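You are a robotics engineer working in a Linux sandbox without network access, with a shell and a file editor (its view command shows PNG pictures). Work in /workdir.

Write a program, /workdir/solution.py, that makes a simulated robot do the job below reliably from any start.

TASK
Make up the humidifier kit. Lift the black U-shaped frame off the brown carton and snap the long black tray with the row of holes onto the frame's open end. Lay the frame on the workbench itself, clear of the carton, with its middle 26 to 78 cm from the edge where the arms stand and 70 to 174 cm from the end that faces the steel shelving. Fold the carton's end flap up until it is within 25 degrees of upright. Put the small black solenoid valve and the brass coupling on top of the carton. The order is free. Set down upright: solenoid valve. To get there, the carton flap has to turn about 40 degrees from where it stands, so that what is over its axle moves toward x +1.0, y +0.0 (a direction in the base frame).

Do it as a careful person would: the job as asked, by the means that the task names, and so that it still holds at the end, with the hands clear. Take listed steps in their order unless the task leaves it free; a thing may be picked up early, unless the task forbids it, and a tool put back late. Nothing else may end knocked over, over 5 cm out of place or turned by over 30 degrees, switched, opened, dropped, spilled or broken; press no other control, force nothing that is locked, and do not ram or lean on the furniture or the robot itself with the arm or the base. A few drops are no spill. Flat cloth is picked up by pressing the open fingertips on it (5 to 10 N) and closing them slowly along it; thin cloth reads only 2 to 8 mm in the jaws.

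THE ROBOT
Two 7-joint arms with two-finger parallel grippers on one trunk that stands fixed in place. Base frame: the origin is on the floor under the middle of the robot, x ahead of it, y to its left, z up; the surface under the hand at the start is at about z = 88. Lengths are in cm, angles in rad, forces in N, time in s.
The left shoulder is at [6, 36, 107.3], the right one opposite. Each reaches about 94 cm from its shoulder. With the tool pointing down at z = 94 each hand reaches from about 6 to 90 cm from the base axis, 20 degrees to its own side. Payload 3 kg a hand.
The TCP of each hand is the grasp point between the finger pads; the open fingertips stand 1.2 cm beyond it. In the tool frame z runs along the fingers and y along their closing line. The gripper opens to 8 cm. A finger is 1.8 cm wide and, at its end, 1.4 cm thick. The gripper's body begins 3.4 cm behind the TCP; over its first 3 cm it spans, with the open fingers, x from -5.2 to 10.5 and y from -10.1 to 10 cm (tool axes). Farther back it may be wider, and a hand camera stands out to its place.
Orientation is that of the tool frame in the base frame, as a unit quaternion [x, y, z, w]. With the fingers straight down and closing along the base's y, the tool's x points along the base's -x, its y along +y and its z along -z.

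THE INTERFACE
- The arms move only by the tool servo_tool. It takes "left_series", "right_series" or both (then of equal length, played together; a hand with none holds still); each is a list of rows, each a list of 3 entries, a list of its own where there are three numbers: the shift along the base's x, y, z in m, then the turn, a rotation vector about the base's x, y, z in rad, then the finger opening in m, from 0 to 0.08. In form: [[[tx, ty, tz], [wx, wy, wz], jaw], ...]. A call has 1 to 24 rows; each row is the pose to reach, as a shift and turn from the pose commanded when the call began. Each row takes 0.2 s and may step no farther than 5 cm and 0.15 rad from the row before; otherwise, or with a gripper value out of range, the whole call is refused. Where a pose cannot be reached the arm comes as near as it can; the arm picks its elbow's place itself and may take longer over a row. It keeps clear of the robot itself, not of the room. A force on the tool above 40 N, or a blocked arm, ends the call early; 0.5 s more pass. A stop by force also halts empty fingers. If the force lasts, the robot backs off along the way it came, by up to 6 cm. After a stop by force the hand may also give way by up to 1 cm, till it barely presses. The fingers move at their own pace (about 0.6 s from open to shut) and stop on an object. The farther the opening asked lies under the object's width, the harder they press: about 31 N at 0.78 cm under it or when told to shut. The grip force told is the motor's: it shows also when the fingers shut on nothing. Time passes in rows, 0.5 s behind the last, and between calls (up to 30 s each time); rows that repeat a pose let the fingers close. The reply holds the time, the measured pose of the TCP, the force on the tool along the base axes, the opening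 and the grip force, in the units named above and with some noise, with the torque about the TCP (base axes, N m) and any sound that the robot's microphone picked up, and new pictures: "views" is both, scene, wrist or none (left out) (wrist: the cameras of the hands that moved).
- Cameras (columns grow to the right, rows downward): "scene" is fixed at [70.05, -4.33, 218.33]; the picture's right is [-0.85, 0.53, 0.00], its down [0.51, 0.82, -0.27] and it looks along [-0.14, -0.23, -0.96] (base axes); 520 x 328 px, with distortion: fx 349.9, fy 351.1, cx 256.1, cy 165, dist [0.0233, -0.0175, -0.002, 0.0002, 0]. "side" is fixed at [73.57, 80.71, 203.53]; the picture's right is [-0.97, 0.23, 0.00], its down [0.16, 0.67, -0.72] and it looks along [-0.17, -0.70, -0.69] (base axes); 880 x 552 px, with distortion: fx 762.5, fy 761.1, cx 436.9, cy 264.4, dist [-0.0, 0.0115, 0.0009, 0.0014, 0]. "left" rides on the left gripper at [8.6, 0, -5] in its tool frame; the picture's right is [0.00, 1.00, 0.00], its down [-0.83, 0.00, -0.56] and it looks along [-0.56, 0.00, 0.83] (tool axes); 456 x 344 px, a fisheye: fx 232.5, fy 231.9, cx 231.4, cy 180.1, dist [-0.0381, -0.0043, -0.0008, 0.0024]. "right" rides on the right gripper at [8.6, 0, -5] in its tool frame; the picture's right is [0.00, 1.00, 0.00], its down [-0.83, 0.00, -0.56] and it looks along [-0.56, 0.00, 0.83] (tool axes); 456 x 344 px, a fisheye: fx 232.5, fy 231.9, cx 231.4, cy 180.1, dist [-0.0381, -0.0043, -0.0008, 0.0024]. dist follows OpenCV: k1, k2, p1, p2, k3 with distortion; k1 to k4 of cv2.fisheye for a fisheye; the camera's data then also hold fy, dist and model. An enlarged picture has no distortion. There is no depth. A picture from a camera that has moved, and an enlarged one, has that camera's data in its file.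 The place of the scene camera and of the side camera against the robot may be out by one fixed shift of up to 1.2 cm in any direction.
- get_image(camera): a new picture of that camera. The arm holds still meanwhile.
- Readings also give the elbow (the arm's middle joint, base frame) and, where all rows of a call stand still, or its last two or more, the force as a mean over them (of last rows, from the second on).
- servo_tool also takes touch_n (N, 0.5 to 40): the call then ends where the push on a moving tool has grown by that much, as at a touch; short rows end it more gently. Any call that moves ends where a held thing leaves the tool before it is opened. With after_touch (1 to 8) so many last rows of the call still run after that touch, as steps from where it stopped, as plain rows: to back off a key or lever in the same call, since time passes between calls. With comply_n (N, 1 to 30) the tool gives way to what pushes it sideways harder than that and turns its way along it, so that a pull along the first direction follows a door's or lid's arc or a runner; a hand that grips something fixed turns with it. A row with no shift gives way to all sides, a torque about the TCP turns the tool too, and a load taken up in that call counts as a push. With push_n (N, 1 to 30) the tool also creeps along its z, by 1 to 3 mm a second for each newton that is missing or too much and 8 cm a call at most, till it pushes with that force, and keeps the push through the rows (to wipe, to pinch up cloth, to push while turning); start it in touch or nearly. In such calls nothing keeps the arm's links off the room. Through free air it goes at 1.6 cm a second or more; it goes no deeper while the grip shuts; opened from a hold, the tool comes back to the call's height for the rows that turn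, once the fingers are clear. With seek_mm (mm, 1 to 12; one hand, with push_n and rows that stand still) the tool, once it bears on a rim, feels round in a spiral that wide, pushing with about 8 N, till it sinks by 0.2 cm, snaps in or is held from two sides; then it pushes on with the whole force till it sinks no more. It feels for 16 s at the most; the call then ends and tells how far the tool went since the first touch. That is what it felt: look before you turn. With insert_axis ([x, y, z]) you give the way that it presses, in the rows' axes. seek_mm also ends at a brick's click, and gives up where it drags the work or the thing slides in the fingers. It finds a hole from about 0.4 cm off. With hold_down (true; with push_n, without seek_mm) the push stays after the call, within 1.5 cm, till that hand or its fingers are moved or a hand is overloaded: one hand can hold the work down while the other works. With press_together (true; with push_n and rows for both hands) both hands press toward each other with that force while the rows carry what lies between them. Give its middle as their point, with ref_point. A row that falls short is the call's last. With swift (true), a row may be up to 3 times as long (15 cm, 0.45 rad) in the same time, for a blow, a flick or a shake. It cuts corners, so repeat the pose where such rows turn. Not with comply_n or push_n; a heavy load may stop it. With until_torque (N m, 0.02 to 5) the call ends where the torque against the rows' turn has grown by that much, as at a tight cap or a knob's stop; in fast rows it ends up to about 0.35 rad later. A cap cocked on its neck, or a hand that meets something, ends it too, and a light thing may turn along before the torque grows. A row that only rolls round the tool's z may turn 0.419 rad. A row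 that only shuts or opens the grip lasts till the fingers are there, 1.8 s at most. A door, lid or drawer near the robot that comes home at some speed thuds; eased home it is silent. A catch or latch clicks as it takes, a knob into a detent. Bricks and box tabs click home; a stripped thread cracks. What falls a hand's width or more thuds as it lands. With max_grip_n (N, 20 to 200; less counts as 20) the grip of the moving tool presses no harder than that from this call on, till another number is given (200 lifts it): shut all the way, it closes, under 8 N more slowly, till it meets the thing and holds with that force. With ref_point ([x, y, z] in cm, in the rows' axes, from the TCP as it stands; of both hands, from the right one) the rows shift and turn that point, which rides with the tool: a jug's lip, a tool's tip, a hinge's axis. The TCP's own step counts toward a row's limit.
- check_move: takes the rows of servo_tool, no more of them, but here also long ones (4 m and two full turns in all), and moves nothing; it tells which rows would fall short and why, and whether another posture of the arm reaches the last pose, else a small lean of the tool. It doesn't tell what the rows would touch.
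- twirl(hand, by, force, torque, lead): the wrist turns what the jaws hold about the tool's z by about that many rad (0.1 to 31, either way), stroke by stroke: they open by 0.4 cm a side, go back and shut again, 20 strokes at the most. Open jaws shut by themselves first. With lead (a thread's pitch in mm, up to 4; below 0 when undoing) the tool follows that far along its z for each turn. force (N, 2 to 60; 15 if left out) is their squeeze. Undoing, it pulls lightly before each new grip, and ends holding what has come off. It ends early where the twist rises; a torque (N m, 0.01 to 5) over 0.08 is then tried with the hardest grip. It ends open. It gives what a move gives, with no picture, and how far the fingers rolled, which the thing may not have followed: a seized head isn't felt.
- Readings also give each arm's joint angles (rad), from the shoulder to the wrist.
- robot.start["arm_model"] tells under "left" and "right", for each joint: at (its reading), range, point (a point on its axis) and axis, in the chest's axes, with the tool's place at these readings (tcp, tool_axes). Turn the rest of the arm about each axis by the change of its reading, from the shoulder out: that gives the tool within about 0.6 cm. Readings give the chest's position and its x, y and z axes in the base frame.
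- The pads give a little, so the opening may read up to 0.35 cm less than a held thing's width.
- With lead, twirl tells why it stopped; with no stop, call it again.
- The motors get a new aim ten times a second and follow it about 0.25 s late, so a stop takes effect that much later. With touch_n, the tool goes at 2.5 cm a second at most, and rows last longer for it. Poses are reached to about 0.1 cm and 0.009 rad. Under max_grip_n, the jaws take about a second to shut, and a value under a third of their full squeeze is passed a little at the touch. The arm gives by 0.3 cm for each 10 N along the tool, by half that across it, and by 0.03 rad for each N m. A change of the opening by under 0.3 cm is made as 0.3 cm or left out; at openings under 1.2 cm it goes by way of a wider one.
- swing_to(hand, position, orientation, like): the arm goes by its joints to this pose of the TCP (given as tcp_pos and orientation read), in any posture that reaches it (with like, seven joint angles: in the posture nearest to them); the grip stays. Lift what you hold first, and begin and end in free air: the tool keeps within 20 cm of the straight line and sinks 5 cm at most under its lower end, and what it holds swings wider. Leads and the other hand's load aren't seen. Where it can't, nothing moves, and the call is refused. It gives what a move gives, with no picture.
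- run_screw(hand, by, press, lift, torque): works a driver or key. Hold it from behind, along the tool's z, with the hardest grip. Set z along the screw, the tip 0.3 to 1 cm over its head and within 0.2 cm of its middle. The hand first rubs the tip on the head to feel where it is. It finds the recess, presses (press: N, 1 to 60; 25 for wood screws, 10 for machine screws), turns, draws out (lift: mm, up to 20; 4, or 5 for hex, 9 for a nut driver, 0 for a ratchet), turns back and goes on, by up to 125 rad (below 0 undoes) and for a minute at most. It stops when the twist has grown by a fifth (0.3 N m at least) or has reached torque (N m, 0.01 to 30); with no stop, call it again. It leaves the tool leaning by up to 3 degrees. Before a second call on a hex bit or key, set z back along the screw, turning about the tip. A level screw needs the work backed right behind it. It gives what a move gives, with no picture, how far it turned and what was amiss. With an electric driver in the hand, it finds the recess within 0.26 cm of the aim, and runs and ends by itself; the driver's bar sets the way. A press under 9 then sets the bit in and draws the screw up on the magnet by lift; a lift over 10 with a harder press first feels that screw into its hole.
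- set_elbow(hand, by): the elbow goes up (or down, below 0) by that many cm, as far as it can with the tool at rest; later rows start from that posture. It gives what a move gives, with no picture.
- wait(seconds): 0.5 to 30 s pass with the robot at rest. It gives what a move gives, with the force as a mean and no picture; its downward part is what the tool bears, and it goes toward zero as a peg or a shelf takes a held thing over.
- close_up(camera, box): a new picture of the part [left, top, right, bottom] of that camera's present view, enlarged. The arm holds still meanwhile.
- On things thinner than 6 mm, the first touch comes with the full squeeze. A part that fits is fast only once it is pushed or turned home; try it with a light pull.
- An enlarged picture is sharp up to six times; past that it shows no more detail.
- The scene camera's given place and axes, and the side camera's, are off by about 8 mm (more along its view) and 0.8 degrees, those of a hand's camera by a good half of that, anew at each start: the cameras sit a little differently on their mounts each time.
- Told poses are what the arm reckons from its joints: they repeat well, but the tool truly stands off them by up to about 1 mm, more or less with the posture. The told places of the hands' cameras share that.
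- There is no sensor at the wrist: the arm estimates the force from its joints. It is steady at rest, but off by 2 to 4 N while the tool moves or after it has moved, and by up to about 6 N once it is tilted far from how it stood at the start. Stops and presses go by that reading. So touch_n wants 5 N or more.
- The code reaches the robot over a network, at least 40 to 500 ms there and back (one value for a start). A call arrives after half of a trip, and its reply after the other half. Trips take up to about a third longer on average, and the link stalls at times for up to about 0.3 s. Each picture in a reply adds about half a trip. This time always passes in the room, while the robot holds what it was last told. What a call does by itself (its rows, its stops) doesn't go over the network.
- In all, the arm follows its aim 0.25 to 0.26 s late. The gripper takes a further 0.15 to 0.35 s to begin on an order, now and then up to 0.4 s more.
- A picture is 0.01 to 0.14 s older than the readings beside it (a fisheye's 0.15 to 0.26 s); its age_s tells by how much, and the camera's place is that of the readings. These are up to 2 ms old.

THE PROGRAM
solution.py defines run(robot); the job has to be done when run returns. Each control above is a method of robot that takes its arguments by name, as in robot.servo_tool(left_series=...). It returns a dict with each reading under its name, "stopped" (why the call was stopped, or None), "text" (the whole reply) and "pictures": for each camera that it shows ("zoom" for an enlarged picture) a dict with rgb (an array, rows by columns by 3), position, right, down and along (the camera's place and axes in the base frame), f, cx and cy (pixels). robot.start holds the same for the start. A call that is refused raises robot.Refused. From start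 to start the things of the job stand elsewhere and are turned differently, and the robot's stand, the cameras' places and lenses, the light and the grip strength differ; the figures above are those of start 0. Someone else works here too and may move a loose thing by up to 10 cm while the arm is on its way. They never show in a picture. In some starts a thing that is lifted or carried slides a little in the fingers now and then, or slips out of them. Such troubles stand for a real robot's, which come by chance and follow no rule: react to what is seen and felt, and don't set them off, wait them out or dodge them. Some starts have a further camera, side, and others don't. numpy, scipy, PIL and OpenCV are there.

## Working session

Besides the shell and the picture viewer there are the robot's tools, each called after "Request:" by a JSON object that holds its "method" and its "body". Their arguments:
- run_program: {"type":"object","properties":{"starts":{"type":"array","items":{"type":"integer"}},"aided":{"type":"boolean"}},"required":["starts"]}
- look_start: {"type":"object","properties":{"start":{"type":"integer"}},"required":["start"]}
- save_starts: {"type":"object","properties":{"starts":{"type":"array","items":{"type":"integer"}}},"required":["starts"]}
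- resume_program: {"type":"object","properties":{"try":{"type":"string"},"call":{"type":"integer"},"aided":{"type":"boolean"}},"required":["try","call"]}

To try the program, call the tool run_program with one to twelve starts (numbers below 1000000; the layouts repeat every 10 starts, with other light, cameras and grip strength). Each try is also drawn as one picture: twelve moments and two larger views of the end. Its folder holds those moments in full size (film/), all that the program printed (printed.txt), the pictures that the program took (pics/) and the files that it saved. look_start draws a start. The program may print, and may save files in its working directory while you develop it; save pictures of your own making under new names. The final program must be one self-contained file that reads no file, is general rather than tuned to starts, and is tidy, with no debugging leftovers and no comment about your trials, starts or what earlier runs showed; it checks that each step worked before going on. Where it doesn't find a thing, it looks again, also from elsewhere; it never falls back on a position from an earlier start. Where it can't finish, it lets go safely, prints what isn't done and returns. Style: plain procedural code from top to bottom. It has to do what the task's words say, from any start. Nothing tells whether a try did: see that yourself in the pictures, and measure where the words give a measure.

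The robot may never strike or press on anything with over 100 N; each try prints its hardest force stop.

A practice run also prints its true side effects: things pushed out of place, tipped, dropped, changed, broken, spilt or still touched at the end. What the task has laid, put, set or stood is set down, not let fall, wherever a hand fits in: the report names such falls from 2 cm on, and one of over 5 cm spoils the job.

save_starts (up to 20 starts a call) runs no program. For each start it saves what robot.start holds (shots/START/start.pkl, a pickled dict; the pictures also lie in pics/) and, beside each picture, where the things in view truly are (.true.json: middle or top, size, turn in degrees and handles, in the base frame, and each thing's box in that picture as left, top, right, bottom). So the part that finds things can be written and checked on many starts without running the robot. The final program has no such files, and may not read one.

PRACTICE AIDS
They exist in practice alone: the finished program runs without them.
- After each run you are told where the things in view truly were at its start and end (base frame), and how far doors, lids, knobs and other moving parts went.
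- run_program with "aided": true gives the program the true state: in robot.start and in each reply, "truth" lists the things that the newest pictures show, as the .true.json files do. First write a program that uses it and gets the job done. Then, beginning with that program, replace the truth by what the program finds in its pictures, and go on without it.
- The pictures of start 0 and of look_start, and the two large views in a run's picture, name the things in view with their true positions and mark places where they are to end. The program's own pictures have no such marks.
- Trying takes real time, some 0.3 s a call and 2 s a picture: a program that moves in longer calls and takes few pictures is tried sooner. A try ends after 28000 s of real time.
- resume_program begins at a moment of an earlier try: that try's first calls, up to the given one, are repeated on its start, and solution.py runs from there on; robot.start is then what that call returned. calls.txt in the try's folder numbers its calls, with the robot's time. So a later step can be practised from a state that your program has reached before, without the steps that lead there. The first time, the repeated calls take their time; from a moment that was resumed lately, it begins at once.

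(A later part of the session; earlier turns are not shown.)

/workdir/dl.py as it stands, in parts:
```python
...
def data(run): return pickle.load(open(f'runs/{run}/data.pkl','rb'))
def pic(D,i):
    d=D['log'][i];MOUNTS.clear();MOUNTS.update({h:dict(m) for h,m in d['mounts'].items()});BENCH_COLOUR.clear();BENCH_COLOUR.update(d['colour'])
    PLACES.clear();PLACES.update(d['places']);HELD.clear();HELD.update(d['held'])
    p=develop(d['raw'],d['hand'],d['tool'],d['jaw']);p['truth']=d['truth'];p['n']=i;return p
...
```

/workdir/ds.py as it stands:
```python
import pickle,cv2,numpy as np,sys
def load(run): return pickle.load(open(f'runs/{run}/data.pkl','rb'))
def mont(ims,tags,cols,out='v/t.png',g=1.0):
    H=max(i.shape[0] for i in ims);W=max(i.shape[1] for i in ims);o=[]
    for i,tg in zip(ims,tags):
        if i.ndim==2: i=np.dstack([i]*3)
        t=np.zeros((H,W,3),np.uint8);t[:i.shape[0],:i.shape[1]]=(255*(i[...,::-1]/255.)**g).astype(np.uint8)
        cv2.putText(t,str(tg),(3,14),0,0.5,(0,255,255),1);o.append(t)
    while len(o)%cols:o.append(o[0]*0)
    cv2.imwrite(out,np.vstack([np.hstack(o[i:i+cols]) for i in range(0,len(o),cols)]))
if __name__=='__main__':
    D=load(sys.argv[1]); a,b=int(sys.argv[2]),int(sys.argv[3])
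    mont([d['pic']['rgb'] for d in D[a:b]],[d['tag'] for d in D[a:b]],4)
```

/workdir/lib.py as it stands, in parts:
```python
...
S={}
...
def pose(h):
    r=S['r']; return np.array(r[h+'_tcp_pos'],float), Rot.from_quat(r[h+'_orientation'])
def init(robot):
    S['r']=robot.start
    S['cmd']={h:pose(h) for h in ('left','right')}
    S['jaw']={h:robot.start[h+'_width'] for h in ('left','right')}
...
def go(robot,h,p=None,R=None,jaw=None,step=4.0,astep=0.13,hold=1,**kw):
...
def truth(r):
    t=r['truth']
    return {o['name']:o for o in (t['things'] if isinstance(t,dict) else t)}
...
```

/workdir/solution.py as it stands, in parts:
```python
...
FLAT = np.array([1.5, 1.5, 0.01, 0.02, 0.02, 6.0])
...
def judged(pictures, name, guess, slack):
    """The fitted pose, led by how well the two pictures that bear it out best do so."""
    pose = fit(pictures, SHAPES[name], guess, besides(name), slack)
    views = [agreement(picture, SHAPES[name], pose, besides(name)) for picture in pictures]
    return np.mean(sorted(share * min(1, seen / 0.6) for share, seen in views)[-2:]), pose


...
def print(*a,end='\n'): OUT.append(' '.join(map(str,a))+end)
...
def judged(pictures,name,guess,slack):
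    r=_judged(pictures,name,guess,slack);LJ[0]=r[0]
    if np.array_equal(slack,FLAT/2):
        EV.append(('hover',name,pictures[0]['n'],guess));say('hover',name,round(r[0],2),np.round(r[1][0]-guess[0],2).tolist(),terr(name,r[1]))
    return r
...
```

```bash
cd /workdir && cut -c1-190 runs/016_start13/log.txt | tail -n +20 | head -22; echo; cut -c1-190 runs/016_start15/log.txt | tail -n +6 | head -42; echo; cut -c1-190 runs/016_start24/log.txt | grep -E "edges|air|hover|load|kit|sag" | head -16;  echo; cut -c1-190 runs/016_start26/log.txt | grep -E "edges|air|hover|load|kit|sag|SNAP|real"
```

```text
[276|28|c144] sag [0.04, 0.04, -0.45]
[280|28|c146] out [-0.02, 0.0, 0.0]
[282|28|c147] snapped
[302|28|c155] set kit [79.7, -0.0, 91.15] [-1.1, 0.0, 0.0]
[317|30|c172] rec kit 13 True [0.7, 0.44, 0.33, 0.7, 0.2, 0.2, 0.7] [79.37, -0.19, 91.15] [-1.1, 0.0, -0.1] err[-0.13, -0.09, -0.05] y-180.0 t89 17s
[359|33|c184] rec coupling 13 True 0.92 [67.24, -66.97, 89.3] [0.0, 0.0, 67.5] err[0.14, -0.07, -0.1] y-112.0 t0 0s
[364|34|c188] hover coupling 0.86 [-0.22, 0.05, 0.0]  err[-0.08, -0.02, -0.1] y-112.0 t0
[372|34|c192] took coupling w 5.13 g 20.4 slant 0
[382|35|c196] load coupling 0.78 delta [-0.12, 0.12, -1.93] [31.1, 4.4, -4.5] used  err[-0.0, -0.1, 0.08] y-60.0 t0 w 5.13
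[393|35|c200] set coupling [40.62, -1.9, 94.3] [0.0, 0.0, 120.0]
[409|38|c209] rec coupling 13 True [0.38, 0.33, 0.25, 0.58] [33.88, -11.22, 92.35] [1.8, -10.9, 87.6] err[1.18, 1.18, 3.05] y90.0 t61 2s
[428|41|c219] rec valve 13 True [0.82, 0.82, 0.58, 0.8] [64.7, -29.03, 88.0] [-0.0, -0.0, 7.4] err[0.1, -0.43, 0.05] y7.0 t0 5s
[442|42|c223] hover valve 0.78 [0.06, 0.01, -0.0]  err[0.17, -0.43, 0.05] y7.0 t0
[450|42|c227] took valve w 3.2 g 23.9 slant 0
[456|43|c230] load valve 0.7 delta [0.03, -0.42, -0.05] [-7.1, -0.3, -0.4] kept  err[-0.27, -0.22, 0.0] y-60.0 t0 w 3.2
[467|43|c234] set valve [50.62, -1.96, 93.0] [0.0, 0.0, -60.0]
[484|46|c244] rec valve 13 True 0.88 [50.68, -1.96, 93.0] [0.0, 0.0, -60.0] err[-0.22, -0.16, 0.05] y-60.0 t0 0s
[500|49|c253] rec carton 13 True [0.96, 0.96, 0.36] [43.4, 10.35, 93.0] [0.0, -0.0, -10.6] err[0.2, 0.15, 0.0] y-10.0 t0 1s
[506|50|c256] flap 19.5 18.5
[526|52|c274] rec kit 13 True 0.75 [79.39, -0.19, 91.15] [-1.1, 0.0, -0.1] err[-0.11, -0.09, -0.05] y-180.0 t89 0s
[551|55|c285] rec coupling 13 True [0.93, 0.62, 0.45, 0.95] [32.85, -12.29, 89.3] [-0.0, 0.0, 89.1] err[0.15, 0.11, 0.0] y90.0 t61 2s
[559|56|c289] hover coupling 0.86 [-0.02, 0.0, -0.0]  err[0.14, 0.11, 0.0] y90.0 t61

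[70|10|c39] edges 25.6 94.0
[119|13|c49] rec carton 13 True 0.94 [45.07, 8.14, 93.0] [0.0, 0.0, 0.3] err[-0.03, 0.14, 0.0] y0.0 t0 0s
[124|14|c52] flap 47.0 45.0
[155|17|c69] rec carton 13 True 0.93 [45.53, 8.1, 93.0] [0.0, 0.0, 0.5] err[0.03, 0.1, 0.0] y0.0 t0 0s
[160|18|c72] flap 19.0 18.5
[176|21|c81] rec tray 13 True 0.76 [49.99, -25.0, 90.49] [-0.0, -0.0, 0.4] err[-0.01, -0.0, -0.01] y0.0 t0 0s
[193|24|c90] rec valve 13 True 0.79 [51.81, -34.49, 88.0] [0.0, 0.0, 7.4] err[0.11, -0.39, 0.05] y6.0 t0 0s
[200|25|c94] hover valve 0.63 [0.02, -0.11, -0.0]  err[0.14, -0.51, 0.05] y6.0 t0
[210|25|c98] took valve w 3.2 g 24.7 slant 0
[216|26|c101] load valve 0.73 delta [0.01, 0.65, 0.16] [14.3, 0.6, 0.2] used  err[0.64, 0.06, 0.11] y90.0 t0 w 3.2
[226|26|c105] set valve [52.6, -42.0, 88.0] [0.0, 0.0, 90.0]
[243|29|c115] rec tray 13 True 0.77 [50.06, -25.01, 90.5] [0.0, -0.0, 0.2] err[0.06, -0.01, -0.0] y0.0 t0 0s
[264|32|c126] rec frame 13 True 0.76 [48.19, 5.36, 95.8] [-0.0, 0.0, -0.0] err[-0.21, 0.16, 0.0] y-180.0 t90 0s
[272|33|c130] hover frame 0.42 [0.03, -0.2, -0.0]  err[-0.19, -0.04, -0.0] y-180.0 t90
[279|33|c134] took frame w 3.01 g 41.1 slant 0
[291|35|c142] air [0.81] delta [0.12, 0.02, 0.22] [0.2, -0.2, 0.1]  err[-0.01, 0.07, 0.1] y-180.0 t90
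[298|36|c146] hover tray 0.62 [-0.04, -0.01, 0.0]  err[0.01, -0.02, 0.0] y0.0 t0
[307|36|c150] took tray w 4.5 g 41.2 slant 0
[322|36|c163] slide (0, 0) True
Setback: the tray did not snap on.
[371|36|c195] set tray [49.6, -22.0, 90.5] [0.0, 0.0, 0.0]
[388|39|c206] rec tray 13 True 0.78 [49.62, -21.98, 90.5] [0.0, -0.0, 0.3] err[0.02, 0.02, -0.0] y0.0 t0 0s
[397|41|c212] air [0.81] delta [0.08, 0.04, -0.06] [0.2, -0.2, 0.2]  err[-0.06, 0.06, 0.08] y-180.0 t90
[404|42|c216] hover tray 0.59 [-0.03, -0.01, 0.0]  err[-0.02, 0.02, 0.0] y0.0 t0
[413|42|c220] took tray w 4.5 g 40.9 slant 0
[429|42|c233] slide (0, 0) True
[444|42|c246] SNAP [-0.9, -23.7, -2.7]
[450|42|c250] sag [-0.16, -0.03, -0.48]
[454|42|c252] out [-0.01, 0.0, 0.0]
[455|42|c253] snapped
[475|42|c261] set kit [80.1, 14.0, 91.15] [-1.1, 0.0, 0.0]
[494|45|c275] rec kit 13 True [0.4, 0.68, 0.42, 0.68, 0.25, 0.21, 0.7] [80.02, 13.88, 91.14] [-1.1, 0.0, -0.3] err[-0.18, -0.02, -0.06] y180.0 t89 26s
[541|48|c286] rec coupling 13 True 0.9 [41.29, -72.73, 89.3] [0.0, 0.0, 67.0] err[0.09, -0.03, -0.1] y-113.0 t0 0s
[547|49|c290] hover coupling 0.88 [-0.15, 0.09, 0.0]  err[-0.07, 0.07, -0.1] y-113.0 t0
[555|49|c294] took coupling w 5.2 g 24.8 slant 0
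[566|50|c298] load coupling 0.66 delta [-0.17, 0.19, 0.25] [-26.7, 0.3, -0.6] used  err[0.03, -0.36, 0.07] y-30.0 t0 w 5.2
[576|50|c302] set coupling [40.53, 8.23, 94.3] [0.0, 0.0, 150.0]
[592|53|c311] rec coupling 13 True 0.91 [40.14, 7.83, 94.3] [0.0, -0.0, 151.0] err[0.04, 0.03, -0.1] y-30.0 t0 0s
[610|56|c320] rec valve 13 True 0.87 [53.22, -41.99, 88.0] [-0.0, 0.0, 90.0] err[0.42, 0.01, 0.05] y90.0 t0 0s
[616|57|c324] hover valve 0.8 [-0.04, -0.0, -0.0]  err[0.38, 0.0, 0.05] y90.0 t0
[625|57|c328] took valve w 3.2 g 24.7 slant 0
[633|58|c332] load valve 0.73 delta [-0.25, -0.19, -0.44] [6.4, 2.8, -3.4] used  err[0.9, 0.34, -0.48] y120.0 t0 w 3.2

[71|10|c39] edges 29.6 83.6
[207|25|c95] hover frame 0.4 [-0.0, -0.02, -0.0]  err[-0.14, -0.02, -0.0] y-180.0 t90
[259|32|c123] hover frame 0.43 [-0.04, -0.0, -0.0]  err[-0.19, -0.03, -0.0] y-180.0 t90
[279|34|c135] air [0.84] delta [0.11, -0.01, -0.06] [-0.1, -0.1, 0.2]  err[-0.06, -0.0, -0.07] y-180.0 t90
[286|35|c139] hover tray 0.64 [0.01, 0.03, 0.0]  err[0.01, -0.04, 0.0] y0.0 t0
[332|35|c173] sag [0.02, -0.04, -0.15]
[358|35|c184] set kit [87.1, 3.6, 91.15] [-1.1, 0.0, 15.0]
[388|39|c217] rec kit 34 True [0.58, 0.45, 0.3, 0.29, 0.19, 0.16, 0.58] [86.73, 3.29, 91.15] [-1.1, 0.0, 14.2] err[-0.27, -0.31, -0.05] y-166.0 t89 44s
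[447|43|c252] rec kit 34 True 0.8 [86.98, 3.31, 91.15] [-1.1, 0.0, 14.4] err[-0.02, -0.29, -0.05] y-166.0 t89 1s
Setback: the kit is not to be seen.
[485|47|c304] rec kit 34 True [0.61, 0.45, 0.29, 0.27, 0.19, 0.18, 0.61] [86.73, 3.29, 91.15] [-1.1, 0.0, 14.3] err[-0.27, -0.31, -0.05] y-166.0 t89 38s
[544|51|c339] rec kit 34 True 0.79 [86.96, 3.31, 91.15] [-1.1, 0.0, 14.3] err[-0.04, -0.29, -0.05] y-166.0 t89 1s
Setback: the kit is not to be seen.
[582|55|c391] rec kit 34 True [0.6, 0.45, 0.3, 0.29, 0.28, 0.3, 0.6] [86.73, 3.3, 91.15] [-1.1, 0.0, 14.2] err[-0.27, -0.3, -0.05] y-166.0 t89 35s
[641|59|c426] rec kit 34 True 0.79 [86.96, 3.32, 91.15] [-1.1, 0.0, 14.3] err[-0.04, -0.28, -0.05] y-166.0 t89 1s
Setback: the kit is not to be seen.

[61|10|c39] edges 24.8 84.0
[180|25|c95] hover frame 0.45 [-0.03, -0.08, 0.0]  err[-0.04, -0.07, 0.0] y180.0 t90
[197|27|c107] air [0.77] delta [-0.06, -0.05, 0.11] [-0.1, -0.2, 0.0]  err[-0.07, -0.0, 0.09] y180.0 t90
[203|28|c111] hover tray 0.51 [-0.05, 0.01, 0.0]  err[-0.12, -0.02, -0.01] y0.0 t0
[238|28|c143] SNAP [-0.2, -26.9, -2.4]
[242|28|c147] sag [0.02, -0.1, -0.46]
[266|28|c158] set kit [79.3, -0.0, 91.15] [-1.1, 0.0, 0.0]
[278|30|c175] rec kit 13 True 0.75 [79.51, -0.09, 91.16] [-1.1, 0.0, -0.2] err[0.01, -0.09, -0.04] y180.0 t89 0s
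[304|34|c190] hover coupling 0.87 [-0.08, 0.04, 0.0]  err[-0.12, 0.1, -0.1] y-106.0 t0
[322|35|c198] load coupling 0.62 delta [-0.07, -0.05, -0.01] [-25.7, 3.2, -3.8] used  err[-0.02, -0.14, -0.04] y-61.0 t0 w 5.18
[365|42|c225] hover valve 0.68 [-0.01, 0.05, -0.0]  err[0.26, 0.22, 0.05] y121.0 t0
[380|43|c232] load valve 0.73 delta [0.0, 0.38, 0.14] [3.5, 0.8, 2.2] kept  err[0.36, 0.17, 0.08] y120.0 t1 w 3.2
[438|52|c276] rec kit 13 True 0.76 [79.49, -0.09, 91.16] [-1.1, 0.0, -0.2] err[-0.01, -0.09, -0.04] y180.0 t89 0s
The kit is made up.
[478|58|c298] real 468
```

```bash
cd /workdir && cat > e9.py <<'E'
def run(robot):
    init(robot)
    S['jaw']['right']=0
    p=pose('right')[0]
    for i in range(1,20):
        r=go(robot,'right',p+[0,.25*i,0],hold=1,views='scene' if i%3==1 else 'none')
        s=''
        if i%3==1:
            T=truth(r);t=T.get('clean distribution tray',{});f=T.get('new pad frame',{});s=(t.get('centre'),t.get('yaw'),t.get('tilt'),f.get('centre'),f.get('yaw'),f.get('foot_top_z'))
        print(i,r['left_tcp_pos'],r['right_tcp_pos'],r['right_wrist_force'],'snap' in r['text'],s)
        if r['stopped'] or 'snap' in r['text']: break
E
cat lib.py e9.py > solution.py
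cat > t18.py <<'E'
from dl import *
rng=np.random.default_rng(0)
for r in ('016_start24','016_start15','016_start26','015_start12'):
    D=data(r);seen=set()
    for e in D['ev']:
        if e[0]=='hover' and e[1] not in seen:
            p=pic(D,e[2]);t=judged([p],e[1],e[3],FLAT/2)[0]
            if t<.2: continue
            seen.add(e[1]);o=[]
            for k in range(40):
                a=rng.uniform(0,6.28);d=rng.uniform(2,10);g=(e[3][0]+[d*np.cos(a),d*np.sin(a),0],e[3][1])
                s,f=judged([p],e[1],g,FLAT/2)
                if np.linalg.norm(f[0]-g[0])<1.2:o.append((round(float(s),2),np.round(g[0]-e[3][0],1)[:2].tolist()))
            print(r,e[1],round(t,2),sorted(o)[::-1][:3])
E
python3 t18.py
```

```text
016_start24 frame 0.4 [(0.23, [1.8, -1.7]), (0.23, [1.4, -1.8]), (0.23, [0.8, -1.9])]
016_start24 tray 0.64 [(0.48, [-3.8, 0.5]), (0.32, [4.9, 0.3]), (0.25, [-0.4, -2.1])]
016_start24 coupling 0.73 [(0.16, [2.6, -1.5]), (0.16, [2.5, -0.6]), (0.14, [-3.3, 0.1])]
016_start24 valve 0.74 [(0.14, [7.4, 1.9]), (0.13, [-2.6, -1.6]), (0.11, [-0.6, -4.2])]
016_start15 valve 0.63 [(0.12, [2.9, -6.0]), (0.12, [-2.0, -1.7]), (0.11, [3.4, -1.3])]
016_start15 frame 0.42 [(0.18, [-3.3, -3.6]), (0.17, [8.6, -0.9]), (0.17, [6.5, -0.8])]
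016_start15 tray 0.62 [(0.52, [-3.5, -0.0]), (0.43, [-6.7, -0.3]), (0.39, [8.2, -0.1])]
016_start15 coupling 0.88 [(0.33, [1.5, 2.8]), (0.33, [0.7, 4.2]), (0.32, [-1.0, -3.7])]
016_start26 frame 0.45 [(0.38, [2.5, -0.5]), (0.37, [2.1, -0.7]), (0.21, [1.0, -2.8])]
016_start26 tray 0.51 [(0.33, [-5.1, -0.5]), (0.29, [5.3, -0.4]), (0.21, [9.3, -0.5])]
016_start26 coupling 0.87 [(0.23, [0.3, 2.2]), (0.2, [2.1, -0.1]), (0.18, [0.5, -4.6])]
016_start26 valve 0.68 [(0.14, [0.4, -3.0]), (0.14, [-3.5, 4.5]), (0.12, [-1.8, -1.3])]
015_start12 frame 0.54 [(0.25, [-2.0, -0.8]), (0.18, [7.3, -4.6]), (0.18, [-3.3, -1.1])]
015_start12 tray 0.61 [(0.4, [3.9, 0.5]), (0.4, [3.0, 0.3]), (0.34, [-6.0, -0.4])]
015_start12 coupling 0.77 [(0.28, [2.7, -1.7]), (0.28, [2.2, -2.6]), (0.16, [1.8, -1.2])]
015_start12 valve 0.77 [(0.18, [-3.5, 0.4]), (0.12, [5.3, 4.1]), (0.12, [-0.7, -1.9])]
```

Request:
{"method": "resume_program", "body": {"try": "016_start15", "call": 163, "aided": true}}

```text
start 15: the program ran to its end; ended at 340 s after 14 calls; force stops 0; side effects: pad frame is still touched; water tray is still touched; picture: runs/017_start15/film.png
truly, at the start (base frame, cm): new pad frame middle [48.0, 5.2, 95.8], turned 180.0 degrees; grey workbench top [77.0, -25.0, 88.0], turned -90.0 degrees; carton flap middle [26.1, 8.0, 89.7], turned to 45.0 degrees (shut 0.0, open 170.0); brass coupling middle [41.2, -72.7, 89.4], turned -113.0 degrees; water panel carton middle [45.1, 8.0, 90.5], turned 0.0 degrees; solenoid valve middle [51.7, -34.1, 90.9], turned 6.0 degrees; clean distribution tray middle [50.0, -25.0, 90.5], turned 0.0 degrees; tuck tongue middle [25.1, 8.0, 91.9], turned to -0.0 degrees (shut 0.0, open 95.0)
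truly, at the end (base frame, cm): new pad frame middle [48.9, 10.0, 105.6], turned -180.0 degrees; grey workbench top [77.0, -25.0, 88.0], turned -90.0 degrees; carton flap middle [27.4, 7.9, 90.3], turned to 18.5 degrees (shut 0.0, open 170.0); brass coupling middle [41.2, -72.7, 89.4], turned -113.0 degrees; water panel carton middle [45.5, 8.0, 90.5], turned 0.0 degrees; solenoid valve middle [52.8, -42.0, 90.9], turned 90.0 degrees; clean distribution tray middle [49.0, -7.6, 105.6], turned 0.0 degrees; tuck tongue middle [27.5, 7.9, 92.7], turned to 0.3 degrees (shut 0.0, open 95.0); ink pad middle [60.4, 58.5, 88.6], turned -90.0 degrees; ink pad lid middle [67.8, 58.5, 88.2], turned to 180.0 degrees (shut 0.0, open 180.0)
truly, parts that move: carton flap turns from 0 (shut) to 170 (open) degrees: 45 at the start, 18.4 to 45 on the way, 18.5 at the end; tuck tongue turns from 0 (shut) to 95 (open) degrees: -0 at the start, -0 to 0.3 on the way, 0.3 at the end; power switch turns from 0 (shut) to 70 (open) degrees: 0 at the start, 0 to 0 on the way, 0 at the end; ink pad lid turns from 0 (shut) to 180 (open) degrees: 180 at the start, 180 to 180 on the way, 180 at the end; parcel scale tare button slides from 0 (shut) to 2 (open) mm: -0 at the start, -0 to -0 on the way, -0 at the end; humidity dial turns from 0 (shut) to 270 (open) degrees: 0 at the start, 0 to 0 on the way, 0 at the end; blower switch turns from 0 (shut) to 70 (open) degrees: 0 at the start, 0 to 0 on the way, 0 at the end; water valve lever turns from 0 (shut) to 90 (open) degrees: 0 at the start, 0 to 0 on the way, 0 at the end
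1 [48.47, 26.44, 107.8] [48.81, -10.25, 105.76] [0.6, -1.2, 0.3] False ([48.8, -9.9, 105.8], 0.0, 90, [48.7, 9.2, 105.7], -180.0, [102.7, 108.7])
2 [48.47, 26.44, 107.8] [48.85, -9.92, 105.78] [-0.5, -1.2, -1.9] False 
3 [48.47, 26.44, 107.8] [48.8, -9.73, 105.74] [0.1, -1.3, -0.8] False 
4 [48.48, 26.44, 107.8] [48.89, -9.52, 105.77] [0.6, -0.8, 0.5] False ([48.9, -9.2, 105.8], 0.0, 90, [48.7, 9.2, 105.7], -180.0, [102.7, 108.7])
5 [48.47, 26.44, 107.8] [48.85, -9.24, 105.8] [-0.9, -2.7, -0.2] False 
6 [48.47, 26.44, 107.8] [48.82, -8.92, 105.79] [0.0, -1.4, -0.6] False 
7 [48.54, 26.51, 107.76] [48.87, -8.73, 105.76] [0.7, -2.7, -0.3] False ([48.9, -8.4, 105.8], 0.0, 90, [48.8, 9.3, 105.7], -180.0, [102.7, 108.6])
8 [48.53, 26.56, 107.78] [48.9, -8.61, 105.73] [-0.4, -5.6, -0.8] False 
9 [48.56, 26.68, 107.8] [48.86, -8.51, 105.72] [-0.9, -8.1, -0.8] False 
10 [48.56, 26.78, 107.82] [48.91, -8.39, 105.71] [0.4, -14.9, -1.1] False ([48.9, -8.0, 105.7], 0.0, 90, [48.8, 9.6, 105.7], -180.0, [102.8, 108.6])
off right [ 48.83  -7.73 105.73] [ 48.95  -8.33 105.7 ]
11 [48.57, 26.84, 107.81] [48.95, -8.33, 105.7] [-0.7, -10.0, -2.2] False 
off right [ 48.83  -7.48 105.73] [ 48.97  -8.18 105.67]
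12 [48.56, 26.96, 107.8] [48.97, -8.18, 105.67] [-0.8, -17.4, -2.9] False 
off right [ 48.83  -7.23 105.73] [ 49.01  -8.09 105.66]
13 [48.6, 27.06, 107.83] [49.01, -8.09, 105.66] [-0.6, -21.0, -1.9] False ([49.0, -7.7, 105.7], 0.0, 90, [48.9, 9.9, 105.6], -180.0, [102.7, 108.6])
off right [ 48.83  -6.98 105.73] [ 49.02  -7.88 105.59]
14 [48.6, 27.14, 107.83] [49.02, -7.88, 105.59] [-1.0, -22.3, -1.3] True
```

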